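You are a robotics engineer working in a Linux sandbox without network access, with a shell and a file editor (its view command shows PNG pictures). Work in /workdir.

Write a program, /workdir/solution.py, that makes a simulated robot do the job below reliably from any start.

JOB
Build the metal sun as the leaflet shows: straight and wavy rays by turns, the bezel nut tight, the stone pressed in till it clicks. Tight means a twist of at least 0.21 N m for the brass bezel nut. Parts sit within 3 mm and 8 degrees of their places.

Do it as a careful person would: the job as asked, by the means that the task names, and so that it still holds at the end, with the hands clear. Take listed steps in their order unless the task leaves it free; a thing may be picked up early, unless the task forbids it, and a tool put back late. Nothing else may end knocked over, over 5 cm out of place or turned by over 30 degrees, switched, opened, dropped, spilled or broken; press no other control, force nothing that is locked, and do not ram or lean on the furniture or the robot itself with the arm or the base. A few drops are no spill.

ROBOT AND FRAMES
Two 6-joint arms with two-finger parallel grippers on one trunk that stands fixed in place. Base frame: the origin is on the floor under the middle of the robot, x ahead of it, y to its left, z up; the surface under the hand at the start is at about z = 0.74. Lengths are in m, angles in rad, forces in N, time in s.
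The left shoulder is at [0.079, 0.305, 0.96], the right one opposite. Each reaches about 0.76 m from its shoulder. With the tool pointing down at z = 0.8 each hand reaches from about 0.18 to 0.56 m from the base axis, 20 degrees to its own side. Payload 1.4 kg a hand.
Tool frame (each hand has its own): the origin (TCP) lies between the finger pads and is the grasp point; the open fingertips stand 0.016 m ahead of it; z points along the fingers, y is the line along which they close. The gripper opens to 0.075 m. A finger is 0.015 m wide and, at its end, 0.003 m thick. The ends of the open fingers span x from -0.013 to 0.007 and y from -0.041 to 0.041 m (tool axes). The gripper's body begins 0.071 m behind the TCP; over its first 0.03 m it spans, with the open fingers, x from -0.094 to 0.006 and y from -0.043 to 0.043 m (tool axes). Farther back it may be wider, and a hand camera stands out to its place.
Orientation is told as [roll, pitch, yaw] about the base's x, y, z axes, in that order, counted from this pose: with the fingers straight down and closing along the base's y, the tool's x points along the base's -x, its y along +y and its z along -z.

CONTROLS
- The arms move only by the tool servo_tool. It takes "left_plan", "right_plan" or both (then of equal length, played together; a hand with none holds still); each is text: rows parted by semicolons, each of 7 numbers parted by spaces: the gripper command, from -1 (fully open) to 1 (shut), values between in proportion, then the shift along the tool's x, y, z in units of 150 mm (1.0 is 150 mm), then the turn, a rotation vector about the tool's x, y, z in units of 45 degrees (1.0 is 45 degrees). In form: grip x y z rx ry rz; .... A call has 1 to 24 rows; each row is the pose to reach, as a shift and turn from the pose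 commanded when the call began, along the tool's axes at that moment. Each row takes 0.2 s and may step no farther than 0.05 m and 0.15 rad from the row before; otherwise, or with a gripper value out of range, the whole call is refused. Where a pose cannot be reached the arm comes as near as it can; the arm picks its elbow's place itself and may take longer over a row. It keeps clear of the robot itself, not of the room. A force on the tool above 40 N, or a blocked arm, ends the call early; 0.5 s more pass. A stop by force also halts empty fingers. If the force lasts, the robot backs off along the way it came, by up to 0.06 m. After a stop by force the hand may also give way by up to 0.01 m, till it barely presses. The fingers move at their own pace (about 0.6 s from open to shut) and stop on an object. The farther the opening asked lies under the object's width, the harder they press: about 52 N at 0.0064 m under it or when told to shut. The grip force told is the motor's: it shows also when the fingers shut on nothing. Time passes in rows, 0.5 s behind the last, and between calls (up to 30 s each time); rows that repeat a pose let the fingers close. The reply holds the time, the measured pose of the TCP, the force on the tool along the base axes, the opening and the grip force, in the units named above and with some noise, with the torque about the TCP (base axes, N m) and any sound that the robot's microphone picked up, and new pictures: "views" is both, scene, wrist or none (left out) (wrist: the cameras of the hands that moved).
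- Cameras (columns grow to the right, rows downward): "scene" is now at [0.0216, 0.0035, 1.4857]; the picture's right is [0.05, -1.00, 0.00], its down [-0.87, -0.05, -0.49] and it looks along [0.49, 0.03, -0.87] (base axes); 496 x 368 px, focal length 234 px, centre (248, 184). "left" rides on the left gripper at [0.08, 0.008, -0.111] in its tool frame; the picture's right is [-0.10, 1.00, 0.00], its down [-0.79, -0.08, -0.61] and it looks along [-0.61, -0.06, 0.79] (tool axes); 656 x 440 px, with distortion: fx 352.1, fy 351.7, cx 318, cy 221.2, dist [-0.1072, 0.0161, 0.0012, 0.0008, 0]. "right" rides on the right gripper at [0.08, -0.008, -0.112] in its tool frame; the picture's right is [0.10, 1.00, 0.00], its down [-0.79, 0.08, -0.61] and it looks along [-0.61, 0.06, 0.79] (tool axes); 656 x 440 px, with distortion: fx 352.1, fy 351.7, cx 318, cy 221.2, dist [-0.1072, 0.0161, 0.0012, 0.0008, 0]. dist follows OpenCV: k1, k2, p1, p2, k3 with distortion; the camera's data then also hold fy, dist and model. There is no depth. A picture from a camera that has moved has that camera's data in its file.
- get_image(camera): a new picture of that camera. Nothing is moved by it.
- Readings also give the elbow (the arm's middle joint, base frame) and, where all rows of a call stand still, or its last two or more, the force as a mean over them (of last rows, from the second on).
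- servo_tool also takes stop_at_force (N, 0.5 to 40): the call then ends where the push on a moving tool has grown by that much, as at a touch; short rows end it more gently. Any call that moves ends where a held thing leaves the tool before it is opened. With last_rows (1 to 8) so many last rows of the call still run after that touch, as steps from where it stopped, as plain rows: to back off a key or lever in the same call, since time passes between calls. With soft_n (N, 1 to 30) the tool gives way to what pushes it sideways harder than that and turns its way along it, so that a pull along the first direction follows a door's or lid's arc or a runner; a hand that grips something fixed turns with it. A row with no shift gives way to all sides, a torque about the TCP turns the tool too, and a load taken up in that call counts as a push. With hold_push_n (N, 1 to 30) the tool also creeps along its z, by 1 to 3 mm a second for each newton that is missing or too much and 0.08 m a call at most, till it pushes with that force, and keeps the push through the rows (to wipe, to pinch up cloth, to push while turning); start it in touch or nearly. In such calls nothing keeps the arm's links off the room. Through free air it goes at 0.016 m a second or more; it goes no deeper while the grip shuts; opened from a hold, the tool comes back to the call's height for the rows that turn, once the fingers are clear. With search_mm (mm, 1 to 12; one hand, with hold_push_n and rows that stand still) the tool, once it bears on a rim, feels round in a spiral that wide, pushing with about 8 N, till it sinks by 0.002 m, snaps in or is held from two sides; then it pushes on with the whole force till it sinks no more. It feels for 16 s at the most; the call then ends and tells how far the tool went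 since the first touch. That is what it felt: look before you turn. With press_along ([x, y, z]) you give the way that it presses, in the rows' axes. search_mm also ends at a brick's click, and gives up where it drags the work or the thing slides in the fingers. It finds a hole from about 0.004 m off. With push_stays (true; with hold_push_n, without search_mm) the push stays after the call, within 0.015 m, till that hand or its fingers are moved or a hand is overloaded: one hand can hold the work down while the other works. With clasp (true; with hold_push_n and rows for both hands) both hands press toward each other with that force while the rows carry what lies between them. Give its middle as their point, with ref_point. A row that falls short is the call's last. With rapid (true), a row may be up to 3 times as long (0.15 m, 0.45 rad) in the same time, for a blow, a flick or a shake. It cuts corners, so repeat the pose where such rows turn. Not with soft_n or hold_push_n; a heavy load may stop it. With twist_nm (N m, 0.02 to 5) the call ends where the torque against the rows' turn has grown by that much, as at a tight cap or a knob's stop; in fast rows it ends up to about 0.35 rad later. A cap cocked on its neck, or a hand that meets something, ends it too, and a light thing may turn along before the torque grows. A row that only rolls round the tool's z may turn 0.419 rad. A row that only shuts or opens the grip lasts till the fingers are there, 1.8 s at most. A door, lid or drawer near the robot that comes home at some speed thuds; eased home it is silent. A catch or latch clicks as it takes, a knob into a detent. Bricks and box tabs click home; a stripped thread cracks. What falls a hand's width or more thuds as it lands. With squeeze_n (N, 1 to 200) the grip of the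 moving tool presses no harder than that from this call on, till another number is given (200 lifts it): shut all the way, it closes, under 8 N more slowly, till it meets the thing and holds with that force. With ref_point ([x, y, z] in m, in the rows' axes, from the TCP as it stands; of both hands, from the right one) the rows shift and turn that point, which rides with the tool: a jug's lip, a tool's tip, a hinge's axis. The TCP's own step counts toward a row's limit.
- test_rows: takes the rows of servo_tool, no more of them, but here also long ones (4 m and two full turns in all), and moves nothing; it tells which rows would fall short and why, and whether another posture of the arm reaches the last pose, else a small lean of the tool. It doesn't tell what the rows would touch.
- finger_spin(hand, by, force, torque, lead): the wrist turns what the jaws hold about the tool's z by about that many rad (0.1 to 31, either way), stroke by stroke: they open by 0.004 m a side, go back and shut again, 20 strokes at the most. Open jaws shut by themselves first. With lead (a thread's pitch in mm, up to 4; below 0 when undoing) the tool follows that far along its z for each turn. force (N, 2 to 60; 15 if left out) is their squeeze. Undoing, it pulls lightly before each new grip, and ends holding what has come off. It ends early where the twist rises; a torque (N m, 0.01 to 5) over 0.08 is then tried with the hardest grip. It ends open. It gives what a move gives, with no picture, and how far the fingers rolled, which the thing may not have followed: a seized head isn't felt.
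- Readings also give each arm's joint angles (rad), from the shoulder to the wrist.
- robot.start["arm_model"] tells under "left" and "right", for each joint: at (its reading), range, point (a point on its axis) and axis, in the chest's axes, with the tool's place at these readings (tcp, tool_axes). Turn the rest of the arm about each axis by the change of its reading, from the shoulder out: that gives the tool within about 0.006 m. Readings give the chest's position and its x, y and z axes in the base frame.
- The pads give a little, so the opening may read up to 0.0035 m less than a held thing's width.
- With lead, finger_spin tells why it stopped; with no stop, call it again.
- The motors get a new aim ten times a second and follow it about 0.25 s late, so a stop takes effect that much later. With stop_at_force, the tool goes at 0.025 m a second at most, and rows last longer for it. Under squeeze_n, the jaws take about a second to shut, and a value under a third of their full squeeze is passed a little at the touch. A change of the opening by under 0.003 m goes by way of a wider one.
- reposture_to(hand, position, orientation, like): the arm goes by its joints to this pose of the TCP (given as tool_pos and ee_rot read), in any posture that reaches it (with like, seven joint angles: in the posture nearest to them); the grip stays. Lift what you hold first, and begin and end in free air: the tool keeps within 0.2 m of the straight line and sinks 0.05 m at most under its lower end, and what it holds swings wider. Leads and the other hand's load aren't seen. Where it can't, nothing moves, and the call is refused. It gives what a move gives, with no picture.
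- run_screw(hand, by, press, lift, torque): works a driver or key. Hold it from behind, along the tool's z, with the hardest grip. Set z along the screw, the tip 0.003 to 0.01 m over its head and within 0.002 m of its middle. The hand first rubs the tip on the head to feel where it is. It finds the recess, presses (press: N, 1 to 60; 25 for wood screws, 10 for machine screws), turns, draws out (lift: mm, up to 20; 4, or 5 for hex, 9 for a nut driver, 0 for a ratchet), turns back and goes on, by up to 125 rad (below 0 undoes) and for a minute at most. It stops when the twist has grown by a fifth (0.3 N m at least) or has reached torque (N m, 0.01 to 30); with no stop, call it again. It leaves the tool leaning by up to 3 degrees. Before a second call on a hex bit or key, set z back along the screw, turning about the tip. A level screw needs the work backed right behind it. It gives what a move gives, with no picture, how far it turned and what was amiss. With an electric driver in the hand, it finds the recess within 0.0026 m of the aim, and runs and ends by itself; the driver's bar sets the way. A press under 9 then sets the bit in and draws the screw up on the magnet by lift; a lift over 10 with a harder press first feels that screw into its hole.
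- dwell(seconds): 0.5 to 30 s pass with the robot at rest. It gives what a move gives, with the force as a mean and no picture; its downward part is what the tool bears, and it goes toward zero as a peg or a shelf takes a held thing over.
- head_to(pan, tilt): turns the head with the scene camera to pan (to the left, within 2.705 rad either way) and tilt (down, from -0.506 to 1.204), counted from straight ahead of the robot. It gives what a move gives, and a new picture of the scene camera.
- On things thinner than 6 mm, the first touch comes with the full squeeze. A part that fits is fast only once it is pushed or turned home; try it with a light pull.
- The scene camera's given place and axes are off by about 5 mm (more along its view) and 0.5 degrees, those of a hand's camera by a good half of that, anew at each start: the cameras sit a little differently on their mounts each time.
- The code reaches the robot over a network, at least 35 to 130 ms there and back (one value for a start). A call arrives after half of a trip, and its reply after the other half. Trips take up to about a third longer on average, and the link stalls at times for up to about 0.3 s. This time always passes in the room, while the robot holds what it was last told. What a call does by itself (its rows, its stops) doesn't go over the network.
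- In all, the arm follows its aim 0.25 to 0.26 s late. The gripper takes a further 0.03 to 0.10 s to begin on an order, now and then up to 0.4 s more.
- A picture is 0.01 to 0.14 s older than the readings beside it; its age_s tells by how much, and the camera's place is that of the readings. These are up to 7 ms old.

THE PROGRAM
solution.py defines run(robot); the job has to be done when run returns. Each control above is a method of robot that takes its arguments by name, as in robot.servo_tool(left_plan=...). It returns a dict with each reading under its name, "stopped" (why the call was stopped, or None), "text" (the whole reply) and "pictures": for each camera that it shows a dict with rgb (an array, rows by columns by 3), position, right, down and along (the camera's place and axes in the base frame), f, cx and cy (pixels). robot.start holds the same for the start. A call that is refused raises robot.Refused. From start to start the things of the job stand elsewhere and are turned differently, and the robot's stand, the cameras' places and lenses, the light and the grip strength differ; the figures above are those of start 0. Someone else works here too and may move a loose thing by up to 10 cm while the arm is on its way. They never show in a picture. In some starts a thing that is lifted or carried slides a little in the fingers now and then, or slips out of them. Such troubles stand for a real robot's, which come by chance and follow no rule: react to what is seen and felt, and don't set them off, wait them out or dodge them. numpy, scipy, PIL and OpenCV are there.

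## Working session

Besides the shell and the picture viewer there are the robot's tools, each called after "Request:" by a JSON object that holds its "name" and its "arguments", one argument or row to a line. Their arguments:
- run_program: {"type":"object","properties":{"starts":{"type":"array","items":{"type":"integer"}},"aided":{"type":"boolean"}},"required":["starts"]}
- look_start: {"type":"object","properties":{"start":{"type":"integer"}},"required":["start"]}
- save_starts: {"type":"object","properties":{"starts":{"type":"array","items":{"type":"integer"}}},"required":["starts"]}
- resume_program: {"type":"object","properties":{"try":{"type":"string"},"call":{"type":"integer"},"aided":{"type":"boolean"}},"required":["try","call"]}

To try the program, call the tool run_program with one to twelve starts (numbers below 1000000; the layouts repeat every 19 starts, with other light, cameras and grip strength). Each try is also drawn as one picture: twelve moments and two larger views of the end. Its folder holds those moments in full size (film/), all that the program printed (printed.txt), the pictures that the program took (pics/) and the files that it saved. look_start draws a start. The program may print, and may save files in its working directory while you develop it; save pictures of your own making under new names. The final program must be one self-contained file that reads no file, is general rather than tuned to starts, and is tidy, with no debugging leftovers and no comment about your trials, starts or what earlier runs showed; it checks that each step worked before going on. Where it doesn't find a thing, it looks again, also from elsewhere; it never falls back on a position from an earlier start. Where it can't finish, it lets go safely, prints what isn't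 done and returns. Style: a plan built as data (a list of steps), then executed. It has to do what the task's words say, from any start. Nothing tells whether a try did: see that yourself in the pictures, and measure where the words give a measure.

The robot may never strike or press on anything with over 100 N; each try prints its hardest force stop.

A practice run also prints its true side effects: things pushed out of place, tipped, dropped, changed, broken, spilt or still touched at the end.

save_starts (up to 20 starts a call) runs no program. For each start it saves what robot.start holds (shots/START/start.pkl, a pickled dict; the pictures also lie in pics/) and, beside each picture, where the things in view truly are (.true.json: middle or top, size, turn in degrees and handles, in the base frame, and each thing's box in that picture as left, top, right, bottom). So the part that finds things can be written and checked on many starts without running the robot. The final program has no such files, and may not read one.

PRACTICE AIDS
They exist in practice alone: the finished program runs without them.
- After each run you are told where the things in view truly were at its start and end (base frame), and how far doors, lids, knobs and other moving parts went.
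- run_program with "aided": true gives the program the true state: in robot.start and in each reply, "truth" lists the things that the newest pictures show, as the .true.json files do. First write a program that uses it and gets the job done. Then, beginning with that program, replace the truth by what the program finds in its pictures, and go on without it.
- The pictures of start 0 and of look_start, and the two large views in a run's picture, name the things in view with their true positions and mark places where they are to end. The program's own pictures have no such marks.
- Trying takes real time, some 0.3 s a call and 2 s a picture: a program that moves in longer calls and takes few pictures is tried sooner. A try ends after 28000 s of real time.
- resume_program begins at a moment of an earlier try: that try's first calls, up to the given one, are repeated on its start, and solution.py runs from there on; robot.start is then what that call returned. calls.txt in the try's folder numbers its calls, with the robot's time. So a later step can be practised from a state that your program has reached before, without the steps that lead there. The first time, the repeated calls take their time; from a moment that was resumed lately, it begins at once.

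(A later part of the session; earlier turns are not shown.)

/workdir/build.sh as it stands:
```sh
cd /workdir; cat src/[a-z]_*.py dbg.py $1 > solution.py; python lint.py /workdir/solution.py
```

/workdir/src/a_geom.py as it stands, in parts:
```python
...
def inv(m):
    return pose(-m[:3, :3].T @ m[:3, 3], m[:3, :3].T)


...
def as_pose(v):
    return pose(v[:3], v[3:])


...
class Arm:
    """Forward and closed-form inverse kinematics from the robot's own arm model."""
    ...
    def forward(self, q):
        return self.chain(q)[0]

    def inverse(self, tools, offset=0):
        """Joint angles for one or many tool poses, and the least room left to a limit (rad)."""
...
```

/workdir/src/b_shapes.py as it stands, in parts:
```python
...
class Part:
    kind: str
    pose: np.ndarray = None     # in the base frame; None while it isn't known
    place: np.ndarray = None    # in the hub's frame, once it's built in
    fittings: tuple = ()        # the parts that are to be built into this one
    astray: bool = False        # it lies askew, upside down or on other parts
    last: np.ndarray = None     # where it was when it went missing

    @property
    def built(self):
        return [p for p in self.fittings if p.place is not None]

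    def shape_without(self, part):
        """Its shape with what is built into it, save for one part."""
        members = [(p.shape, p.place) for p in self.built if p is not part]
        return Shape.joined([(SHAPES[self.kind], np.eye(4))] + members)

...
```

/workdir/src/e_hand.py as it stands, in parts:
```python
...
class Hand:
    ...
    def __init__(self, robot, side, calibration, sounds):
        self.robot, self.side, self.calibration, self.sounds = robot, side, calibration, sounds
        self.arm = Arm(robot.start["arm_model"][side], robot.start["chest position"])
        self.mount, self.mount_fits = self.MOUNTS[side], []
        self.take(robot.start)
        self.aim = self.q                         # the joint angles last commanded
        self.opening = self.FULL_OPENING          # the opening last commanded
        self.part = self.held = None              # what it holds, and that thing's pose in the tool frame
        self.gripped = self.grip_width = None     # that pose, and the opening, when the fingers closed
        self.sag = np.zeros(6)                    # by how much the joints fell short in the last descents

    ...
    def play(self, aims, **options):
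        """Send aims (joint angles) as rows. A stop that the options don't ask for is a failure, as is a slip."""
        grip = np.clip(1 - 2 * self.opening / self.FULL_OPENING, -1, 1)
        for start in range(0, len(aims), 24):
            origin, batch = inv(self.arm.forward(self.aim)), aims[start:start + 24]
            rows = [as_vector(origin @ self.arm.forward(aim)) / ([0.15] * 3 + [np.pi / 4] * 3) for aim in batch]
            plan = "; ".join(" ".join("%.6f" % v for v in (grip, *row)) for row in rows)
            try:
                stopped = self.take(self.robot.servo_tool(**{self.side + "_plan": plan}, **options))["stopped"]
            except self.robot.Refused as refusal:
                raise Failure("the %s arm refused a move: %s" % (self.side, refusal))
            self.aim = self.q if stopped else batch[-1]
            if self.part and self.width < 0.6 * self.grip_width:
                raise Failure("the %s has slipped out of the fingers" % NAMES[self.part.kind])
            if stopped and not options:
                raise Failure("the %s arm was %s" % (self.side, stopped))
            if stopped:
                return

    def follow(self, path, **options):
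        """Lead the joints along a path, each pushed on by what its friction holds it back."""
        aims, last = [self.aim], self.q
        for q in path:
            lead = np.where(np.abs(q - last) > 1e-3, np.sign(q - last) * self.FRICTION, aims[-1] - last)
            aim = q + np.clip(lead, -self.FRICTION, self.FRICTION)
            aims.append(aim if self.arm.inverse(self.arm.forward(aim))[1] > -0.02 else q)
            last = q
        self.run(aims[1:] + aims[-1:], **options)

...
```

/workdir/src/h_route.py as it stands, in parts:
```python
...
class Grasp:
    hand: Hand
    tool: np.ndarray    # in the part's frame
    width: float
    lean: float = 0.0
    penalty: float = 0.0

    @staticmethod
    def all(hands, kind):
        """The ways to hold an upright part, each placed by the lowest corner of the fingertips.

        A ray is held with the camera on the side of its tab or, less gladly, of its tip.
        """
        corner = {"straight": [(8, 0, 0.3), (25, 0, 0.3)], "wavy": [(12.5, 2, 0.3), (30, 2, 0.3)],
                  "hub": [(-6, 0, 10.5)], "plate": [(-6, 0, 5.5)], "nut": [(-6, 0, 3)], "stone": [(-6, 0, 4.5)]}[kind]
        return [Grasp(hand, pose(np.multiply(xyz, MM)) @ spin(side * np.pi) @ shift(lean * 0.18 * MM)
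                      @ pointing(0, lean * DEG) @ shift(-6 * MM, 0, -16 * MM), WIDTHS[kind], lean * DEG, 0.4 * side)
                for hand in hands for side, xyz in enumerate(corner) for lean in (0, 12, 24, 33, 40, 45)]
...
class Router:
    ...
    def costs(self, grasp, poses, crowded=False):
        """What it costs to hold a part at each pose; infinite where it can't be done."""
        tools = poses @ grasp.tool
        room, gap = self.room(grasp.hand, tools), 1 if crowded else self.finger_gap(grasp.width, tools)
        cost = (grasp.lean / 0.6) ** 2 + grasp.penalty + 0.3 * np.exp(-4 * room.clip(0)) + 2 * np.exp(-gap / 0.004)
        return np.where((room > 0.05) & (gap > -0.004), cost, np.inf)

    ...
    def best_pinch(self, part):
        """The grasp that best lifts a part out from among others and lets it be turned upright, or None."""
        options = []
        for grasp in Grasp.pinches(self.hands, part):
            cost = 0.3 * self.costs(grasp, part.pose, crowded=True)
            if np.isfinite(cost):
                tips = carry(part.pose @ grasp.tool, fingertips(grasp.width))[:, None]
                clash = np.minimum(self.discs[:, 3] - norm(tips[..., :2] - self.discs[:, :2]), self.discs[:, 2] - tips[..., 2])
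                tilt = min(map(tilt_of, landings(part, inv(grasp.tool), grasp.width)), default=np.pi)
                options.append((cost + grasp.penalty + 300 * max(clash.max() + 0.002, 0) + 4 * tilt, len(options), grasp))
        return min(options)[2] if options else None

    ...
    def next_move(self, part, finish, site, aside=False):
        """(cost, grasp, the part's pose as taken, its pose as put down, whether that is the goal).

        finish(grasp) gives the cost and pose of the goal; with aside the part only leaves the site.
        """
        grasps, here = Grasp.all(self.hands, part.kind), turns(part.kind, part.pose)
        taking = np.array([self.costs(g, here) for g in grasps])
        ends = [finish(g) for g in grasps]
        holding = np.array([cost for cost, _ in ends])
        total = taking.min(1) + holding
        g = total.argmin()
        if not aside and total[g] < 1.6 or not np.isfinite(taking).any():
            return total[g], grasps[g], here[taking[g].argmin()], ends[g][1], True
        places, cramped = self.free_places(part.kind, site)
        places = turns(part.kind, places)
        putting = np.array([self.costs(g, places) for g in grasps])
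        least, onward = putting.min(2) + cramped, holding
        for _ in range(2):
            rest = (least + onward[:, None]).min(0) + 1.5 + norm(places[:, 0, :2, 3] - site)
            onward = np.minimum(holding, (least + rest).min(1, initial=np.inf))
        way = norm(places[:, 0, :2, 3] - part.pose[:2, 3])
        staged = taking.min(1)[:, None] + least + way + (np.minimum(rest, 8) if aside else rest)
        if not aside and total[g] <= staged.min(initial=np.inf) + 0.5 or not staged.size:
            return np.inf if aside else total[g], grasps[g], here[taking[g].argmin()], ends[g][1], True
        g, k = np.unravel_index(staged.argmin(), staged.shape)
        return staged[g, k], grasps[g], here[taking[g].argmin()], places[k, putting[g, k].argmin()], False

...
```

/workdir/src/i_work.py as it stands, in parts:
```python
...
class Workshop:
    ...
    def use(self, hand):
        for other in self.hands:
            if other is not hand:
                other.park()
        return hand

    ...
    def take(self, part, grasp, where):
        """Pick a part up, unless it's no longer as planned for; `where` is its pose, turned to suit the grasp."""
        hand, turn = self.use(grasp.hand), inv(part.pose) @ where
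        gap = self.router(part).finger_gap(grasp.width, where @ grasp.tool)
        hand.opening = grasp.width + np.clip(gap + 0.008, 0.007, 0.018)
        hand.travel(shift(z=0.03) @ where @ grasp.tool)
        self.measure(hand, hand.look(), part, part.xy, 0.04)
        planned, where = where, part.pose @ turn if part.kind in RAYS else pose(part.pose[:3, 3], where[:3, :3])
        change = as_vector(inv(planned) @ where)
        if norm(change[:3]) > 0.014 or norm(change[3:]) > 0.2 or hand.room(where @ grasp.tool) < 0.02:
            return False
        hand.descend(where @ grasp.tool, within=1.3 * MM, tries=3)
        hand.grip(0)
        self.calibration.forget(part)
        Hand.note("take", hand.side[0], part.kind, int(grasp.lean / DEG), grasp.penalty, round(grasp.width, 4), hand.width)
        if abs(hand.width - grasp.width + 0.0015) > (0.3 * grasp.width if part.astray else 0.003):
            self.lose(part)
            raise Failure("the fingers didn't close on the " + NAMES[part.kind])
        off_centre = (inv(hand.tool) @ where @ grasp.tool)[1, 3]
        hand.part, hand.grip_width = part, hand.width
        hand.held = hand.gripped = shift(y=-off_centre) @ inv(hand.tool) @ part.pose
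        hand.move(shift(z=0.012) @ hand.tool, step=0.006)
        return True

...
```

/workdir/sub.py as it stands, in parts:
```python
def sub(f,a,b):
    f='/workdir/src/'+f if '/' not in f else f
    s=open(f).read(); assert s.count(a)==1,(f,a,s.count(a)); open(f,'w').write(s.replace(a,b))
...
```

```bash
cd /workdir && cat tl.py replay.py; ./py - <<'E'
from lib import *
S=pickle.load(open('shots/0/start.pkl','rb'))
L=pickle.load(open('runs/020_start8/log.pkl','rb')); arm=Arm(L[0][2]['arm_model']['left'],L[0][2]['chest position'])
q=np.array(L[0][2]['left_joint angles'])[Arm.JOINTS]; A=arm.forward(q)
for i,(n,k,r) in enumerate(L[:170]):
    if 'left_plan' in k:
        row=np.array(k['left_plan'].split(';')[-1].split(),float)[1:]*([.15]*3+[np.pi/4]*3); A=A@as_pose(row)
        q=np.array(r['left_joint angles'])[Arm.JOINTS]
        if r['stopped']: A=arm.forward(q)
        if i>155: print(i,arm.inverse(A),q,[v for a,v in r.items() if 'allow' in a])
E
```

```text
import sys,numpy as np,pickle
import replay as R
np.set_printoptions(suppress=True,precision=3,linewidth=200)
run=sys.argv[1]; L=pickle.load(open(f'/workdir/runs/{run}/log.pkl','rb')); n=[0]
def hook(i,ns,shop):
    for h in shop.hands:
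        if np.abs(h.aim-h.q).max()>.07 and n[0]<int(sys.argv[2]) and h.side+'_plan' in L[i][1]:
            n[0]+=1; print(i,h.side,h.aim,h.q,[l for l in L[i][2]['text'].split('\n') if not l.startswith(('left_','right_','chest','head','clock')) and 'joints allow' not in l])
try: R.replay(run,10000,hook)
except Exception as e: print('ended',repr(e)[:200])
import pickle,os,sys,numpy as np
class Stop(BaseException): pass
def replay(run,upto,hook=None):
    """runs the try's own solution.py on its log, stopping when call `upto`+1 is asked for; returns namespace, shop"""
    L=pickle.load(open(f'/workdir/runs/{run}/log.pkl','rb')); ns={'__name__':'sol'}; cwd=os.getcwd(); os.chdir('/tmp')
    sys.modules['sol']=type(sys)('sol'); ns=sys.modules['sol'].__dict__
    exec(compile(open(f'/workdir/runs/{run}/solution.py').read(),'sol','exec'),ns)
    class Fake:
        start=L[0][2]; i=0
        class Refused(Exception): pass
        def __getattr__(s,name):
            def f(**k):
                if hook: hook(Fake.i,ns,box[0])
                Fake.i+=1
                if Fake.i>upto: raise Stop
                assert L[Fake.i][0]==name,(Fake.i,name); return L[Fake.i][2]
            return f
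    box=[]; W=ns['Workshop']; old=W.__init__
    def init(s,r): old(s,r); box.append(s)
    W.__init__=init; ns['Spy'].save=lambda s:None
    look=ns['Hand'].look
    def lk(h): ns['LAST']=(h,look(h)); return ns['LAST'][1]
    ns['Hand'].look=lk
    try: ns['run'](Fake())
    except Stop: pass
    os.chdir(cwd); return ns,box[0]
156 (array([-0.127,  0.878,  1.126,  1.056,  1.705,  0.92 ]), np.float64(0.4799999981616858)) [-0.131  0.902  1.114  1.065  1.696  0.911] [[3.142, -1.047]]
158 (array([-0.109,  1.061,  0.861,  1.247,  1.547, -0.869]), np.float64(0.2890389038266423)) [-0.11   1.075  0.86   1.246  1.552 -0.864] [[1.047, -2.967]]
160 (array([-0.281,  1.132,  0.823,  1.241,  1.554, -1.796]), np.float64(0.2634882786764112)) [-0.276  1.114  0.826  1.248  1.555 -1.791] [[0.175, -0.524]]
162 (array([-0.276,  1.161,  0.894,  1.141,  1.569, -1.785]), np.float64(0.27486022700480617)) [-0.281  1.147  0.883  1.157  1.56  -1.796] [[0.175, -0.524]]
163 (array([-0.276,  1.161,  0.894,  1.141,  1.569, -1.785]), np.float64(0.27486022700480617)) [-0.279  1.14   0.887  1.154  1.571 -1.789] [[0.175, -0.524]]
164 (array([-0.276,  1.112,  0.858,  1.201,  1.569, -1.785]), np.float64(0.27461121068966476)) [-0.279  1.143  0.874  1.201  1.567 -1.789] [[0.175, -0.524]]
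165 (array([-0.363,  1.221,  0.74 ,  1.095,  1.62 , -1.821]), np.float64(0.23842271451030705)) [-0.365  1.227  0.744  1.119  1.6   -1.82 ] [[0.175, -0.349]]
166 (array([-0.355,  1.223,  0.769,  1.044,  1.62 , -1.807]), np.float64(0.252254167619814)) [-0.358  1.215  0.771  1.094  1.611 -1.812] [[0.175, -0.349]]
167 (array([-0.355,  1.223,  0.769,  1.044,  1.62 , -1.807]), np.float64(0.252254167619814)) [-0.36   1.215  0.768  1.101  1.609 -1.812] [[0.175, -0.349]]
168 (array([-0.356,  1.173,  0.697,  1.204,  1.619, -1.807]), np.float64(0.24416019813824852)) [-0.36   1.384  0.293  1.459  1.607 -1.812] [[0.175, 0.0]]
169 (array([-0.879, -0.231,  2.146,  1.282,  1.55 ,  0.014]), np.float64(0.24973697151361918)) [-0.853 -0.143  2.004  1.372  1.564  0.028] [[2.269, -2.094]]
```

```bash
cd /workdir && cat > /tmp/ed.py <<'E'
from sub import *
sub('e_hand.py','''        self.opening = self.FULL_OPENING          # the opening last commanded
''','''        self.adrift = False                       # whether the robot's own idea of them may differ
        self.opening = self.FULL_OPENING          # the opening last commanded
''')
sub('e_hand.py','''            self.aim = self.q if stopped else batch[-1]
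''','''            self.aim = self.q if stopped else batch[-1]
            self.adrift |= "out of reach" in self.reply["text"]
            if self.adrift:
                self.settle()
''')
sub('e_hand.py','''    def follow(self, path, **options):
''','''    def settle(self):
        """After the arm has fallen short of an aim, make the pose where it stands its new aim."""
        position, orientation, joints = (self.reply[self.side + key] for key in ("_tool_pos", "_ee_rot", "_joint angles"))
        try:
            self.robot.reposture_to(hand=self.side, position=position, orientation=orientation, like=joints)
            self.aim, self.adrift = self.q, False
        except self.robot.Refused as refusal:
            print("The %s arm can't take up its aim here: %s" % (self.side, refusal))

    def follow(self, path, **options):
''')
sub('b_shapes.py','''    last: np.ndarray = None     # where it was when it went missing
''','''    last: np.ndarray = None     # where it was when it went missing
    fumbles: tuple = ()         # the grasps that have failed on it
''')
sub('h_route.py','''    @staticmethod
    def all(hands, kind):
''','''    def distrust(self, part):
        """How often a grasp like this one has failed on a part."""
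        return sum((g.hand, g.lean, g.penalty) == (self.hand, self.lean, self.penalty) for g in part.fumbles)

    @staticmethod
    def all(hands, kind):
''')
sub('h_route.py','''            cost = 0.3 * self.costs(grasp, part.pose, crowded=True)
''','''            cost = 0.3 * self.costs(grasp, part.pose, crowded=True) + 1.5 * grasp.distrust(part)
''')
sub('h_route.py','''        taking = np.array([self.costs(g, here) for g in grasps])
''','''        taking = np.array([self.costs(g, here) + 0.5 * g.distrust(part) for g in grasps])
''')
sub('i_work.py','''        hand, turn = self.use(grasp.hand), inv(part.pose) @ where
''','''        hand, turn = self.use(grasp.hand), inv(part.pose) @ where
        part.fumbles += (grasp,)
''')
sub('i_work.py','''        hand.part, hand.grip_width = part, hand.width
''','''        hand.part, hand.grip_width, part.fumbles = part, hand.width, part.fumbles[:-1]
''')
E
./py /tmp/ed.py; sh build.sh x3.py; cat lg.sh
```

```text
#!/bin/sh
# lg.sh RUN_START [from-pattern-number] : condensed log
grep -v -E '^(descend|# pic|measure|held|sun|# [0-9]+ head_to|survey 1)' runs/$1/dbg.txt | cut -c1-220
```

Request:
{"name": "run_program", "arguments": {
  "starts": [5,6,9,11,15,0,3,8,13,14,17,18],
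  "aided": true
}}

```text
start 5: the program ran to its end; ended at 1574 s after 673 calls; force stops 0; side effects: none; picture: runs/022_start5/film.png
truly, at the start (base frame, m): sun hub middle [0.591, 0.013, 0.754], turned -148.0 degrees; straight brass ray middle [0.419, 0.306, 0.745], turned 99.0 degrees; wavy copper ray middle [0.565, -0.117, 0.745], turned -105.0 degrees; straight brass ray middle [0.352, -0.128, 0.745], turned -109.0 degrees; wavy copper ray middle [0.406, 0.144, 0.745], turned 11.0 degrees; straight brass ray middle [0.539, 0.296, 0.745], turned 97.0 degrees; wavy copper ray middle [0.432, -0.036, 0.745], turned 18.0 degrees; straight brass ray middle [0.617, -0.181, 0.745], turned 83.0 degrees; wavy copper ray middle [0.646, 0.267, 0.745], turned 178.0 degrees; straight brass ray middle [0.449, 0.043, 0.745], turned -20.0 degrees; wavy copper ray middle [0.423, -0.135, 0.745], turned -85.0 degrees; copper face plate middle [0.493, 0.493, 0.747], turned 2.0 degrees; brass bezel nut middle [0.611, -0.292, 0.748], turned -17.0 degrees; turquoise centre stone middle [0.488, -0.186, 0.748], turned 118.0 degrees
truly, at the end (base frame, m): sun hub middle [0.421, -0.323, 0.754], turned -134.0 degrees; straight brass ray middle [0.413, -0.398, 0.745], turned -95.0 degrees; wavy copper ray middle [0.357, -0.295, 0.745], turned 157.0 degrees; straight brass ray middle [0.384, -0.257, 0.745], turned 120.0 degrees; wavy copper ray middle [0.456, -0.384, 0.745], turned -59.0 degrees; straight brass ray middle [0.49, -0.355, 0.745], turned -24.0 degrees; wavy copper ray middle [0.374, -0.376, 0.745], turned -131.0 degrees; straight brass ray middle [0.473, -0.267, 0.745], turned 47.0 degrees; wavy copper ray middle [0.491, -0.309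, 0.745], turned 12.0 degrees; straight brass ray middle [0.347, -0.338, 0.745], turned -167.0 degrees; wavy copper ray middle [0.429, -0.252, 0.745], turned 83.0 degrees; copper face plate middle [0.421, -0.323, 0.755], turned 102.0 degrees; brass bezel nut middle [0.421, -0.323, 0.769], turned -65.0 degrees; turquoise centre stone middle [0.421, -0.323, 0.781], turned 56.0 degrees
truly, parts that move: teal mailer lid flap turns from 90 (shut) to 0 (open) degrees: -0 at the start, -0 to -0 on the way, -0 at the end
The sun is built: the nut is tightened with 0.34 N m, and the stone has clicked.

start 6: the program ran to its end; ended at 1887 s after 772 calls; force stops 0; side effects: none; picture: runs/022_start6/film.png
truly, at the start (base frame, m): sun hub middle [0.448, 0.051, 0.754], turned 13.0 degrees; straight brass ray middle [0.327, 0.045, 0.745], turned 9.0 degrees; wavy copper ray middle [0.573, -0.062, 0.745], turned -80.0 degrees; straight brass ray middle [0.404, -0.104, 0.745], turned 90.0 degrees; wavy copper ray middle [0.406, 0.302, 0.745], turned 79.0 degrees; straight brass ray middle [0.53, 0.243, 0.745], turned 163.0 degrees; wavy copper ray middle [0.311, -0.096, 0.745], turned -141.0 degrees; straight brass ray middle [0.59, -0.162, 0.745], turned 69.0 degrees; wavy copper ray middle [0.549, 0.341, 0.745], turned 75.0 degrees; straight brass ray middle [0.332, 0.15, 0.745], turned 53.0 degrees; wavy copper ray middle [0.449, -0.167, 0.745], turned -89.0 degrees; copper face plate middle [0.442, 0.435, 0.747], turned 95.0 degrees; brass bezel nut middle [0.429, -0.264, 0.748], turned -74.0 degrees; turquoise centre stone middle [0.431, -0.377, 0.748], turned 148.0 degrees
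truly, at the end (base frame, m): sun hub middle [0.476, 0.114, 0.754], turned -156.0 degrees; straight brass ray middle [0.485, 0.039, 0.745], turned -82.0 degrees; wavy copper ray middle [0.467, 0.184, 0.745], turned 97.0 degrees; straight brass ray middle [0.513, 0.18, 0.745], turned 61.0 degrees; wavy copper ray middle [0.443, 0.052, 0.745], turned -118.0 degrees; straight brass ray middle [0.55, 0.099, 0.745], turned -11.0 degrees; wavy copper ray middle [0.539, 0.144, 0.745], turned 26.0 degrees; straight brass ray middle [0.424, 0.169, 0.745], turned 134.0 degrees; wavy copper ray middle [0.524, 0.063, 0.745], turned -46.0 degrees; straight brass ray middle [0.408, 0.082, 0.745], turned -154.0 degrees; wavy copper ray middle [0.407, 0.126, 0.745], turned 170.0 degrees; copper face plate middle [0.476, 0.114, 0.755], turned -149.0 degrees; brass bezel nut middle [0.476, 0.114, 0.769], turned 75.0 degrees; turquoise centre stone middle [0.476, 0.114, 0.782], turned -169.0 degrees; polish tin middle [0.42, 0.725, 0.748], turned -98.0 degrees
truly, parts that move: teal mailer lid flap turns from 90 (shut) to 0 (open) degrees: -0 at the start, -0 to -0 on the way, -0 at the end
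Trouble (put a straight ray into pocket 7): the fingers didn't close on the straight ray.
Trouble (set the stone on the bezel): not seated: stone.
Trouble (set the stone on the bezel): not found lying ready: stone.
Trouble (set the stone on the bezel): not found lying ready: stone.
Trouble (set the stone on the bezel): not found lying ready: stone.
Trouble (set the stone on the bezel): not found lying ready: stone.
Trouble (set the stone on the bezel): not found lying ready: stone.
Trouble (set the stone on the bezel): not found lying ready: stone.
Trouble (set the stone on the bezel): not found lying ready: stone.
Not done: set the stone on the bezel; press the stone in till it clicks; look the finished sun over.

start 9: the program ran to its end; ended at 1498 s after 632 calls; force stops 0; side effects: none; picture: runs/022_start9/film.png
truly, at the start (base frame, m): sun hub middle [0.564, -0.085, 0.754], turned 171.0 degrees; straight brass ray middle [0.418, 0.264, 0.745], turned 50.0 degrees; wavy copper ray middle [0.555, -0.222, 0.745], turned 103.0 degrees; straight brass ray middle [0.471, -0.033, 0.745], turned 93.0 degrees; wavy copper ray middle [0.341, 0.062, 0.745], turned 73.0 degrees; straight brass ray middle [0.612, 0.207, 0.745], turned -124.0 degrees; wavy copper ray middle [0.442, -0.149, 0.745], turned -2.0 degrees; straight brass ray middle [0.669, -0.074, 0.745], turned -63.0 degrees; wavy copper ray middle [0.519, 0.118, 0.745], turned -52.0 degrees; straight brass ray middle [0.4, -0.023, 0.745], turned 106.0 degrees; wavy copper ray middle [0.498, -0.23, 0.745], turned -90.0 degrees; copper face plate middle [0.604, 0.415, 0.747], turned 134.0 degrees; brass bezel nut middle [0.374, -0.209, 0.748], turned -133.0 degrees; turquoise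 centre stone middle [0.529, -0.366, 0.748], turned -56.0 degrees; polish tin middle [0.47, 0.675, 0.748], turned -98.0 degrees
truly, at the end (base frame, m): sun hub middle [0.429, -0.389, 0.754], turned 161.0 degrees; straight brass ray middle [0.501, -0.413, 0.745], turned -17.0 degrees; wavy copper ray middle [0.362, -0.369, 0.745], turned 162.0 degrees; straight brass ray middle [0.358, -0.413, 0.745], turned -160.0 degrees; wavy copper ray middle [0.471, -0.447, 0.745], turned -54.0 degrees; straight brass ray middle [0.429, -0.464, 0.745], turned -88.0 degrees; wavy copper ray middle [0.389, -0.447, 0.745], turned -124.0 degrees; straight brass ray middle [0.385, -0.328, 0.745], turned 125.0 degrees; wavy copper ray middle [0.497, -0.367, 0.745], turned 18.0 degrees; straight brass ray middle [0.474, -0.327, 0.745], turned 54.0 degrees; wavy copper ray middle [0.428, -0.319, 0.745], turned 89.0 degrees; copper face plate middle [0.428, -0.389, 0.755], turned 25.0 degrees; brass bezel nut middle [0.429, -0.389, 0.769], turned 119.0 degrees; turquoise centre stone middle [0.429, -0.389, 0.781], turned 119.0 degrees; polish tin middle [0.47, 0.675, 0.748], turned -98.0 degrees
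The sun is built: the nut is tightened with 0.35 N m, and the stone has clicked.

start 11: the program did not end by itself; ended at 1508 s after 647 calls; force stops 0; side effects: none; picture: runs/022_start11/film.png
truly, at the start (base frame, m): sun hub middle [0.436, -0.035, 0.754], turned -37.0 degrees; straight brass ray middle [0.283, 0.008, 0.745], turned -6.0 degrees; wavy copper ray middle [0.426, -0.325, 0.745], turned -179.0 degrees; straight brass ray middle [0.275, -0.279, 0.745], turned 13.0 degrees; wavy copper ray middle [0.418, 0.235, 0.745], turned 81.0 degrees; straight brass ray middle [0.399, 0.092, 0.745], turned -7.0 degrees; wavy copper ray middle [0.303, -0.149, 0.745], turned 41.0 degrees; straight brass ray middle [0.546, -0.3, 0.745], turned 93.0 degrees; wavy copper ray middle [0.531, 0.231, 0.745], turned 84.0 degrees; straight brass ray middle [0.313, 0.097, 0.745], turned 82.0 degrees; wavy copper ray middle [0.475, -0.177, 0.745], turned 73.0 degrees; copper face plate middle [0.341, 0.393, 0.747], turned 139.0 degrees; brass bezel nut middle [0.294, -0.364, 0.748], turned -173.0 degrees; turquoise centre stone middle [0.409, -0.268, 0.748], turned -74.0 degrees; polish tin middle [0.37, 0.675, 0.748], turned -98.0 degrees
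truly, at the end (base frame, m): sun hub middle [0.462, -0.148, 0.754], turned 126.0 degrees; straight brass ray middle [0.506, -0.085, 0.745], turned 55.0 degrees; wavy copper ray middle [0.423, -0.206, 0.745], turned -123.0 degrees; straight brass ray middle [0.417, -0.086, 0.745], turned 127.0 degrees; wavy copper ray middle [0.461, -0.076, 0.745], turned 91.0 degrees; straight brass ray middle [0.534, -0.169, 0.745], turned -15.0 degrees; wavy copper ray middle [0.505, -0.203, 0.745], turned -51.0 degrees; straight brass ray middle [0.392, -0.172, 0.745], turned -159.0 degrees; wavy copper ray middle [0.394, -0.128, 0.745], turned 164.0 degrees; straight brass ray middle [0.464, -0.223, 0.745], turned -87.0 degrees; wavy copper ray middle [0.529, -0.124, 0.745], turned 20.0 degrees; copper face plate middle [0.462, -0.147, 0.755], turned 13.0 degrees; brass bezel nut middle [0.462, -0.148, 0.769], turned 111.0 degrees; turquoise centre stone middle [0.462, -0.148, 0.782], turned -72.0 degrees; leaflet middle [0.742, 0.021, 0.873], turned -86.0 degrees; polish tin middle [0.37, 0.675, 0.748], turned -98.0 degrees
truly, parts that move: teal mailer lid flap turns from 90 (shut) to 0 (open) degrees: -0 at the start, -0 to -0 on the way, -0 at the end

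start 15: the program ran to its end; ended at 1571 s after 665 calls; force stops 1, the hardest at 40 N; side effects: none; picture: runs/022_start15/film.png
truly, at the start (base frame, m): sun hub middle [0.369, 0.044, 0.754], turned 100.0 degrees; straight brass ray middle [0.303, 0.175, 0.745], turned 88.0 degrees; wavy copper ray middle [0.467, -0.196, 0.745], turned -152.0 degrees; straight brass ray middle [0.401, -0.082, 0.745], turned -88.0 degrees; wavy copper ray middle [0.398, 0.245, 0.745], turned 75.0 degrees; straight brass ray middle [0.491, 0.162, 0.745], turned 15.0 degrees; wavy copper ray middle [0.322, -0.096, 0.745], turned -99.0 degrees; straight brass ray middle [0.576, -0.123, 0.745], turned -84.0 degrees; wavy copper ray middle [0.581, 0.071, 0.745], turned 150.0 degrees; straight brass ray middle [0.468, 0.261, 0.745], turned -114.0 degrees; wavy copper ray middle [0.499, -0.033, 0.745], turned 125.0 degrees; copper face plate middle [0.605, 0.281, 0.747], turned 133.0 degrees; brass bezel nut middle [0.347, -0.302, 0.748], turned -24.0 degrees; turquoise centre stone middle [0.426, -0.347, 0.748], turned -59.0 degrees; polish tin middle [0.42, 0.675, 0.748], turned -98.0 degrees
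truly, at the end (base frame, m): sun hub middle [0.368, 0.381, 0.754], turned -3.0 degrees; straight brass ray middle [0.395, 0.453, 0.745], turned 70.0 degrees; wavy copper ray middle [0.345, 0.315, 0.745], turned -109.0 degrees; straight brass ray middle [0.309, 0.429, 0.745], turned 142.0 degrees; wavy copper ray middle [0.424, 0.338, 0.745], turned -38.0 degrees; straight brass ray middle [0.389, 0.309, 0.745], turned -73.0 degrees; wavy copper ray middle [0.428, 0.421, 0.745], turned 33.0 degrees; straight brass ray middle [0.306, 0.34, 0.745], turned -145.0 degrees; wavy copper ray middle [0.348, 0.45, 0.745], turned 106.0 degrees; straight brass ray middle [0.445, 0.377, 0.745], turned -3.0 degrees; wavy copper ray middle [0.298, 0.383, 0.745], turned 179.0 degrees; copper face plate middle [0.368, 0.382, 0.755], turned -158.0 degrees; brass bezel nut middle [0.368, 0.381, 0.769], turned 160.0 degrees; turquoise centre stone middle [0.368, 0.381, 0.781], turned 62.0 degrees; polish tin middle [0.42, 0.675, 0.748], turned -98.0 degrees
truly, parts that move: teal mailer lid flap turns from 90 (shut) to 0 (open) degrees: -0 at the start, -0 to -0 on the way, -0 at the end
Trouble (put a straight ray into pocket 7): the left arm was stopped in row 2 (left hand): the force on the tool passed its limit at 40 N (the readings are from after the stop); the commanded pose is now the measured one.
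Trouble (put a wavy ray into pocket 8): the wavy ray has slipped out of the fingers.
The sun is built: the nut is tightened with 0.37 N m, and the stone has clicked.

start 0: the program ran to its end; ended at 2284 s after 888 calls; force stops 0; side effects: none; picture: runs/022_start0/film.png
truly, at the start (base frame, m): sun hub middle [0.376, -0.014, 0.754], turned -94.0 degrees; straight brass ray middle [0.403, 0.302, 0.745], turned 90.0 degrees; wavy copper ray middle [0.457, -0.265, 0.745], turned -83.0 degrees; straight brass ray middle [0.385, -0.243, 0.745], turned -91.0 degrees; wavy copper ray middle [0.41, 0.126, 0.745], turned -173.0 degrees; straight brass ray middle [0.57, -0.011, 0.745], turned -114.0 degrees; wavy copper ray middle [0.306, -0.234, 0.745], turned -67.0 degrees; straight brass ray middle [0.61, -0.128, 0.745], turned -112.0 degrees; wavy copper ray middle [0.585, 0.107, 0.745], turned 6.0 degrees; straight brass ray middle [0.454, -0.023, 0.745], turned -88.0 degrees; wavy copper ray middle [0.379, -0.143, 0.745], turned 29.0 degrees; copper face plate middle [0.467, 0.47, 0.747], turned 27.0 degrees; brass bezel nut middle [0.447, -0.344, 0.748], turned -73.0 degrees; turquoise centre stone middle [0.395, -0.454, 0.748], turned 55.0 degrees; polish tin middle [0.42, 0.675, 0.748], turned -98.0 degrees
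truly, at the end (base frame, m): sun hub middle [0.412, -0.156, 0.754], turned 50.0 degrees; straight brass ray middle [0.372, -0.09, 0.745], turned 122.0 degrees; wavy copper ray middle [0.451, -0.214, 0.745], turned -56.0 degrees; straight brass ray middle [0.34, -0.175, 0.745], turned -164.0 degrees; wavy copper ray middle [0.417, -0.084, 0.745], turned 86.0 degrees; straight brass ray middle [0.482, -0.183, 0.745], turned -20.0 degrees; wavy copper ray middle [0.369, -0.21, 0.745], turned -128.0 degrees; straight brass ray middle [0.462, -0.097, 0.745], turned 50.0 degrees; wavy copper ray middle [0.346, -0.13, 0.745], turned 159.0 degrees; straight brass ray middle [0.408, -0.23, 0.745], turned -92.0 degrees; wavy copper ray middle [0.48, -0.137, 0.745], turned 16.0 degrees; copper face plate middle [0.412, -0.155, 0.755], turned 105.0 degrees; turquoise centre stone middle [0.412, -0.156, 0.781], turned 81.0 degrees; polish tin middle [0.42, 0.675, 0.748], turned -98.0 degrees
truly, parts that move: teal mailer lid flap turns from 90 (shut) to 0 (open) degrees: -0 at the start, -0 to -0 on the way, -0 at the end
Trouble (put a straight ray into pocket 1): the straight ray has slipped out of the fingers.
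Trouble (put a wavy ray into pocket 10): the wavy ray has slipped out of the fingers.
Trouble (put the face plate on): the sun isn't where it was.
Trouble (put the face plate on): the sun isn't where it was.
Trouble (put the face plate on): the sun isn't where it was.
Trouble (screw the bezel nut tight): the sun isn't where it was.
The sun is built: the nut is tightened with 0.30 N m, and the stone has clicked.

start 3: the program ran to its end; ended at 1717 s after 697 calls; force stops 0; side effects: none; picture: runs/022_start3/film.png
truly, at the start (base frame, m): sun hub middle [0.475, 0.182, 0.754], turned -80.0 degrees; straight brass ray middle [0.354, 0.332, 0.745], turned 97.0 degrees; wavy copper ray middle [0.549, -0.134, 0.745], turned -10.0 degrees; straight brass ray middle [0.354, 0.007, 0.745], turned 66.0 degrees; wavy copper ray middle [0.474, 0.381, 0.745], turned 88.0 degrees; straight brass ray middle [0.593, 0.361, 0.745], turned -153.0 degrees; wavy copper ray middle [0.434, -0.089, 0.745], turned 18.0 degrees; straight brass ray middle [0.564, -0.022, 0.745], turned 157.0 degrees; wavy copper ray middle [0.626, 0.217, 0.745], turned 77.0 degrees; straight brass ray middle [0.485, 0.273, 0.745], turned 17.0 degrees; wavy copper ray middle [0.595, 0.075, 0.745], turned -27.0 degrees; copper face plate middle [0.472, 0.504, 0.747], turned -42.0 degrees; brass bezel nut middle [0.419, -0.157, 0.748], turned 159.0 degrees; turquoise centre stone middle [0.447, -0.24, 0.748], turned -113.0 degrees
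truly, at the end (base frame, m): sun hub middle [0.42, 0.172, 0.754], turned 59.0 degrees; straight brass ray middle [0.382, 0.106, 0.745], turned -119.0 degrees; wavy copper ray middle [0.357, 0.142, 0.745], turned -154.0 degrees; straight brass ray middle [0.471, 0.115, 0.745], turned -48.0 degrees; wavy copper ray middle [0.429, 0.102, 0.745], turned -83.0 degrees; straight brass ray middle [0.347, 0.187, 0.745], turned 170.0 degrees; wavy copper ray middle [0.372, 0.223, 0.745], turned 133.0 degrees; straight brass ray middle [0.412, 0.247, 0.745], turned 97.0 degrees; wavy copper ray middle [0.49, 0.158, 0.745], turned -12.0 degrees; straight brass ray middle [0.49, 0.203, 0.745], turned 25.0 degrees; wavy copper ray middle [0.455, 0.234, 0.745], turned 60.0 degrees; copper face plate middle [0.42, 0.171, 0.755], turned -94.0 degrees; brass bezel nut middle [0.42, 0.172, 0.769], turned 96.0 degrees; turquoise centre stone middle [0.42, 0.172, 0.782], turned 108.0 degrees
truly, parts that move: teal mailer lid flap turns from 90 (shut) to 0 (open) degrees: -0 at the start, -0 to -0 on the way, -0 at the end
Trouble (put a straight ray into pocket 7): the straight ray has slipped out of the fingers.
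Trouble (put a straight ray into pocket 7): the left arm was stopped in row 1 (left hand): the held thing left the tool; the commanded pose is now the measured one.
Trouble (set the stone on the bezel): not seated: stone.
Trouble (set the stone on the bezel): not found lying ready: stone.
Trouble (set the stone on the bezel): not found lying ready: stone.
Trouble (set the stone on the bezel): not found lying ready: stone.
Trouble (set the stone on the bezel): not found lying ready: stone.
Trouble (set the stone on the bezel): not found lying ready: stone.
Trouble (set the stone on the bezel): not found lying ready: stone.
Trouble (set the stone on the bezel): not found lying ready: stone.
Not done: set the stone on the bezel; press the stone in till it clicks; look the finished sun over.

start 8: the program ran to its end; ended at 2965 s after 1069 calls; force stops 0; side effects: none; picture: runs/022_start8/film.png
truly, at the start (base frame, m): sun hub middle [0.419, 0.101, 0.754], turned -171.0 degrees; straight brass ray middle [0.377, 0.363, 0.745], turned -16.0 degrees; wavy copper ray middle [0.61, -0.097, 0.745], turned -72.0 degrees; straight brass ray middle [0.427, -0.032, 0.745], turned 89.0 degrees; wavy copper ray middle [0.427, 0.261, 0.745], turned -66.0 degrees; straight brass ray middle [0.532, 0.37, 0.745], turned 87.0 degrees; wavy copper ray middle [0.313, -0.133, 0.745], turned -112.0 degrees; straight brass ray middle [0.585, 0.034, 0.745], turned -33.0 degrees; wavy copper ray middle [0.56, 0.212, 0.745], turned -151.0 degrees; straight brass ray middle [0.472, 0.409, 0.745], turned -83.0 degrees; wavy copper ray middle [0.514, 0.051, 0.745], turned -88.0 degrees; copper face plate middle [0.724, 0.453, 0.747], turned -142.0 degrees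; brass bezel nut middle [0.384, -0.118, 0.748], turned -2.0 degrees; turquoise centre stone middle [0.439, -0.287, 0.748], turned -143.0 degrees; polish tin middle [0.47, 0.825, 0.748], turned -98.0 degrees
truly, at the end (base frame, m): sun hub middle [0.421, 0.238, 0.754], turned 2.0 degrees; straight brass ray middle [0.402, 0.166, 0.745], turned -104.0 degrees; wavy copper ray middle [0.367, 0.194, 0.745], turned -140.0 degrees; straight brass ray middle [0.394, 0.31, 0.745], turned 111.0 degrees; wavy copper ray middle [0.447, 0.173, 0.745], turned -68.0 degrees; straight brass ray middle [0.484, 0.196, 0.745], turned -33.0 degrees; wavy copper ray middle [0.362, 0.276, 0.745], turned 147.0 degrees; straight brass ray middle [0.346, 0.235, 0.745], turned -177.0 degrees; wavy copper ray middle [0.492, 0.242, 0.745], turned 3.0 degrees; straight brass ray middle [0.481, 0.286, 0.745], turned 39.0 degrees; wavy copper ray middle [0.439, 0.307, 0.745], turned 75.0 degrees; copper face plate middle [0.421, 0.238, 0.755], turned -144.0 degrees; brass bezel nut middle [0.421, 0.238, 0.769], turned -179.0 degrees; turquoise centre stone middle [0.421, 0.238, 0.782], turned -107.0 degrees
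truly, parts that move: teal mailer lid flap turns from 90 (shut) to 0 (open) degrees: -0 at the start, -0 to -0 on the way, -0 at the end
Trouble (put a straight ray into pocket 9): the straight ray has slipped out of the fingers.
Trouble (put a straight ray into pocket 9): the straight ray isn't where it should be.
Trouble (put a straight ray into pocket 9): the straight ray isn't where it should be.
Trouble (put a straight ray into pocket 9): the straight ray has slipped out of the fingers.
Trouble (put a straight ray into pocket 9): the straight ray isn't where it should be.
Trouble (put a straight ray into pocket 9): the fingers didn't close on the straight ray.
Trouble (put a straight ray into pocket 9): the straight ray isn't where it should be.
Trouble (put a wavy ray into pocket 6): the sun isn't where it was.
Trouble (put a wavy ray into pocket 8): the wavy ray isn't where it should be.
Trouble (set the stone on the bezel): not seated: stone.
Trouble (set the stone on the bezel): not found lying ready: stone.
Trouble (set the stone on the bezel): not found lying ready: stone.
Trouble (set the stone on the bezel): not found lying ready: stone.
Trouble (set the stone on the bezel): not found lying ready: stone.
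Trouble (set the stone on the bezel): not found lying ready: stone.
Trouble (set the stone on the bezel): not found lying ready: stone.
Trouble (set the stone on the bezel): not found lying ready: stone.
Not done: set the stone on the bezel; press the stone in till it clicks; look the finished sun over.

start 13: the program ran to its end; ended at 1611 s after 716 calls; force stops 0; side effects: none; picture: runs/022_start13/film.png
truly, at the start (base frame, m): sun hub middle [0.621, -0.13, 0.754], turned -89.0 degrees; straight brass ray middle [0.47, -0.061, 0.745], turned -30.0 degrees; wavy copper ray middle [0.593, -0.256, 0.745], turned -90.0 degrees; straight brass ray middle [0.508, -0.155, 0.745], turned 103.0 degrees; wavy copper ray middle [0.521, 0.175, 0.745], turned -68.0 degrees; straight brass ray middle [0.598, 0.172, 0.745], turned 74.0 degrees; wavy copper ray middle [0.364, -0.19, 0.745], turned 19.0 degrees; straight brass ray middle [0.707, -0.237, 0.745], turned -73.0 degrees; wavy copper ray middle [0.591, 0.026, 0.745], turned -59.0 degrees; straight brass ray middle [0.478, 0.04, 0.745], turned 20.0 degrees; wavy copper ray middle [0.531, -0.307, 0.745], turned -119.0 degrees; copper face plate middle [0.406, 0.176, 0.747], turned -101.0 degrees; brass bezel nut middle [0.457, -0.402, 0.748], turned 39.0 degrees; polish tin middle [0.52, 0.625, 0.748], turned -98.0 degrees
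truly, at the end (base frame, m): sun hub middle [0.495, -0.37, 0.754], turned -155.0 degrees; straight brass ray middle [0.531, -0.302, 0.745], turned 62.0 degrees; wavy copper ray middle [0.426, -0.359, 0.745], turned 171.0 degrees; straight brass ray middle [0.57, -0.383, 0.745], turned -10.0 degrees; wavy copper ray middle [0.545, -0.421, 0.745], turned -46.0 degrees; straight brass ray middle [0.506, -0.444, 0.745], turned -80.0 degrees; wavy copper ray middle [0.559, -0.338, 0.745], turned 26.0 degrees; straight brass ray middle [0.442, -0.315, 0.745], turned 135.0 degrees; wavy copper ray middle [0.463, -0.432, 0.745], turned -116.0 degrees; straight brass ray middle [0.428, -0.403, 0.745], turned -152.0 degrees; wavy copper ray middle [0.484, -0.3, 0.745], turned 99.0 degrees; copper face plate middle [0.495, -0.369, 0.755], turned -147.0 degrees; brass bezel nut middle [0.495, -0.37, 0.769], turned 23.0 degrees; turquoise centre stone middle [0.495, -0.37, 0.781], turned 80.0 degrees; polish tin middle [0.52, 0.625, 0.748], turned -98.0 degrees
The sun is built: the nut is tightened with 0.34 N m, and the stone has clicked.

start 14: the program ran to its end; ended at 2106 s after 823 calls; force stops 0; side effects: none; picture: runs/022_start14/film.png
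truly, at the start (base frame, m): sun hub middle [0.551, 0.164, 0.754], turned -120.0 degrees; straight brass ray middle [0.436, 0.437, 0.745], turned 16.0 degrees; wavy copper ray middle [0.644, -0.068, 0.745], turned -105.0 degrees; straight brass ray middle [0.431, -0.026, 0.745], turned 161.0 degrees; wavy copper ray middle [0.441, 0.344, 0.745], turned 115.0 degrees; straight brass ray middle [0.647, 0.43, 0.745], turned -121.0 degrees; wavy copper ray middle [0.424, 0.113, 0.745], turned -138.0 degrees; straight brass ray middle [0.632, 0.037, 0.745], turned 105.0 degrees; wavy copper ray middle [0.688, 0.207, 0.745], turned 92.0 degrees; straight brass ray middle [0.556, 0.332, 0.745], turned 47.0 degrees; wavy copper ray middle [0.456, 0.039, 0.745], turned -165.0 degrees; copper face plate middle [0.533, 0.577, 0.747], turned 60.0 degrees; brass bezel nut middle [0.422, -0.206, 0.748], turned -135.0 degrees; turquoise centre stone middle [0.691, -0.191, 0.748], turned -125.0 degrees
truly, at the end (base frame, m): sun hub middle [0.492, 0.287, 0.754], turned -103.0 degrees; straight brass ray middle [0.567, 0.294, 0.745], turned 6.0 degrees; wavy copper ray middle [0.553, 0.252, 0.745], turned -29.0 degrees; straight brass ray middle [0.427, 0.324, 0.745], turned 151.0 degrees; wavy copper ray middle [0.546, 0.334, 0.745], turned 41.0 degrees; straight brass ray middle [0.436, 0.237, 0.745], turned -137.0 degrees; wavy copper ray middle [0.463, 0.351, 0.745], turned 114.0 degrees; straight brass ray middle [0.523, 0.218, 0.745], turned -65.0 degrees; wavy copper ray middle [0.423, 0.279, 0.745], turned -173.0 degrees; straight brass ray middle [0.509, 0.361, 0.745], turned 78.0 degrees; wavy copper ray middle [0.478, 0.218, 0.745], turned -101.0 degrees; copper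 face plate middle [0.492, 0.286, 0.755], turned 11.0 degrees; brass bezel nut middle [0.492, 0.287, 0.769], turned -112.0 degrees; turquoise centre stone middle [0.492, 0.287, 0.782], turned -65.0 degrees
truly, parts that move: teal mailer lid flap turns from 90 (shut) to 0 (open) degrees: -0 at the start, -0 to -0 on the way, -0 at the end
Trouble (set the hub where it can be worked on): the wavy ray isn't where it should be.
Trouble (put a wavy ray into pocket 10): the wavy ray doesn't go into its place.
Trouble (screw the bezel nut tight): the sun isn't where it was.
Trouble (set the stone on the bezel): not seated: stone.
Trouble (set the stone on the bezel): not found lying ready: stone.
Trouble (set the stone on the bezel): not found lying ready: stone.
Trouble (set the stone on the bezel): not found lying ready: stone.
Trouble (set the stone on the bezel): not found lying ready: stone.
Trouble (set the stone on the bezel): not found lying ready: stone.
Trouble (set the stone on the bezel): not found lying ready: stone.
Trouble (set the stone on the bezel): not found lying ready: stone.
Not done: set the stone on the bezel; press the stone in till it clicks; look the finished sun over.

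start 17: the program ran to its end; ended at 2027 s after 818 calls; force stops 0; side effects: none; picture: runs/022_start17/film.png
truly, at the start (base frame, m): sun hub middle [0.503, 0.105, 0.754], turned -124.0 degrees; straight brass ray middle [0.419, 0.41, 0.745], turned 58.0 degrees; wavy copper ray middle [0.611, -0.085, 0.745], turned -83.0 degrees; straight brass ray middle [0.421, -0.059, 0.745], turned -81.0 degrees; wavy copper ray middle [0.417, 0.279, 0.745], turned -180.0 degrees; straight brass ray middle [0.507, 0.345, 0.745], turned -87.0 degrees; wavy copper ray middle [0.376, 0.049, 0.745], turned -57.0 degrees; straight brass ray middle [0.703, -0.103, 0.745], turned 35.0 degrees; wavy copper ray middle [0.62, 0.364, 0.745], turned 128.0 degrees; straight brass ray middle [0.415, 0.225, 0.745], turned 12.0 degrees; wavy copper ray middle [0.622, 0.032, 0.745], turned -70.0 degrees; copper face plate middle [0.556, 0.539, 0.747], turned -81.0 degrees; brass bezel nut middle [0.412, -0.154, 0.748], turned 67.0 degrees; turquoise centre stone middle [0.484, -0.153, 0.748], turned 11.0 degrees
truly, at the end (base frame, m): sun hub middle [0.472, 0.136, 0.754], turned -122.0 degrees; straight brass ray middle [0.434, 0.071, 0.745], turned -119.0 degrees; wavy copper ray middle [0.542, 0.12, 0.745], turned -13.0 degrees; straight brass ray middle [0.399, 0.152, 0.745], turned 169.0 degrees; wavy copper ray middle [0.425, 0.187, 0.745], turned 133.0 degrees; straight brass ray middle [0.465, 0.21, 0.745], turned 96.0 degrees; wavy copper ray middle [0.408, 0.107, 0.745], turned -155.0 degrees; straight brass ray middle [0.543, 0.165, 0.745], turned 23.0 degrees; wavy copper ray middle [0.508, 0.197, 0.745], turned 60.0 degrees; straight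 brass ray middle [0.522, 0.079, 0.745], turned -48.0 degrees; wavy copper ray middle [0.48, 0.066, 0.745], turned -83.0 degrees; copper face plate middle [0.472, 0.135, 0.755], turned -135.0 degrees; brass bezel nut middle [0.472, 0.136, 0.769], turned 34.0 degrees; turquoise centre stone middle [0.472, 0.136, 0.782], turned 51.0 degrees
truly, parts that move: teal mailer lid flap turns from 90 (shut) to 0 (open) degrees: -0 at the start, -0 to -0 on the way, -0 at the end
Trouble (screw the bezel nut tight): the sun isn't where it was.
Trouble (set the stone on the bezel): not seated: stone.
Trouble (set the stone on the bezel): not found lying ready: stone.
Trouble (set the stone on the bezel): not found lying ready: stone.
Trouble (set the stone on the bezel): not found lying ready: stone.
Trouble (set the stone on the bezel): not found lying ready: stone.
Trouble (set the stone on the bezel): not found lying ready: stone.
Trouble (set the stone on the bezel): not found lying ready: stone.
Trouble (set the stone on the bezel): not found lying ready: stone.
Not done: set the stone on the bezel; press the stone in till it clicks; look the finished sun over.

start 18: the program ran to its end; ended at 1771 s after 763 calls; force stops 0; side effects: none; picture: runs/022_start18/film.png
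truly, at the start (base frame, m): sun hub middle [0.5, -0.019, 0.754], turned 137.0 degrees; straight brass ray middle [0.322, 0.185, 0.745], turned 146.0 degrees; wavy copper ray middle [0.608, -0.212, 0.745], turned -72.0 degrees; straight brass ray middle [0.375, -0.146, 0.745], turned -100.0 degrees; wavy copper ray middle [0.318, 0.064, 0.745], turned 51.0 degrees; straight brass ray middle [0.544, 0.215, 0.745], turned -69.0 degrees; wavy copper ray middle [0.369, -0.259, 0.745], turned 69.0 degrees; straight brass ray middle [0.601, -0.06, 0.745], turned 103.0 degrees; wavy copper ray middle [0.644, 0.265, 0.745], turned -99.0 degrees; straight brass ray middle [0.485, 0.16, 0.745], turned 94.0 degrees; wavy copper ray middle [0.443, -0.219, 0.745], turned -106.0 degrees; copper face plate middle [0.374, 0.361, 0.747], turned -152.0 degrees; brass bezel nut middle [0.387, -0.42, 0.748], turned -65.0 degrees; turquoise centre stone middle [0.574, -0.316, 0.748], turned 164.0 degrees
truly, at the end (base frame, m): sun hub middle [0.429, -0.4, 0.754], turned -92.0 degrees; straight brass ray middle [0.428, -0.475, 0.745], turned -89.0 degrees; wavy copper ray middle [0.429, -0.328, 0.745], turned 89.0 degrees; straight brass ray middle [0.385, -0.338, 0.745], turned 126.0 degrees; wavy copper ray middle [0.47, -0.457, 0.745], turned -54.0 degrees; straight brass ray middle [0.501, -0.425, 0.745], turned -18.0 degrees; wavy copper ray middle [0.388, -0.456, 0.745], turned -125.0 degrees; straight brass ray middle [0.475, -0.339, 0.745], turned 53.0 degrees; wavy copper ray middle [0.497, -0.378, 0.745], turned 17.0 degrees; straight brass ray middle [0.357, -0.422, 0.745], turned -161.0 degrees; wavy copper ray middle [0.362, -0.378, 0.745], turned 163.0 degrees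; copper face plate middle [0.429, -0.399, 0.755], turned 99.0 degrees; brass bezel nut middle [0.429, -0.4, 0.769], turned -34.0 degrees; turquoise centre stone middle [0.429, -0.4, 0.781], turned -20.0 degrees; polish tin middle [0.42, 0.675, 0.748], turned -98.0 degrees
truly, parts that move: teal mailer lid flap turns from 90 (shut) to 0 (open) degrees: -0 at the start, -0 to -0 on the way, -0 at the end
Trouble (set the hub where it can be worked on): the hub has slipped out of the fingers.
Trouble (put a straight ray into pocket 5): the straight ray has slipped out of the fingers.
The sun is built: the nut is tightened with 0.35 N m, and the stone has clicked.
```

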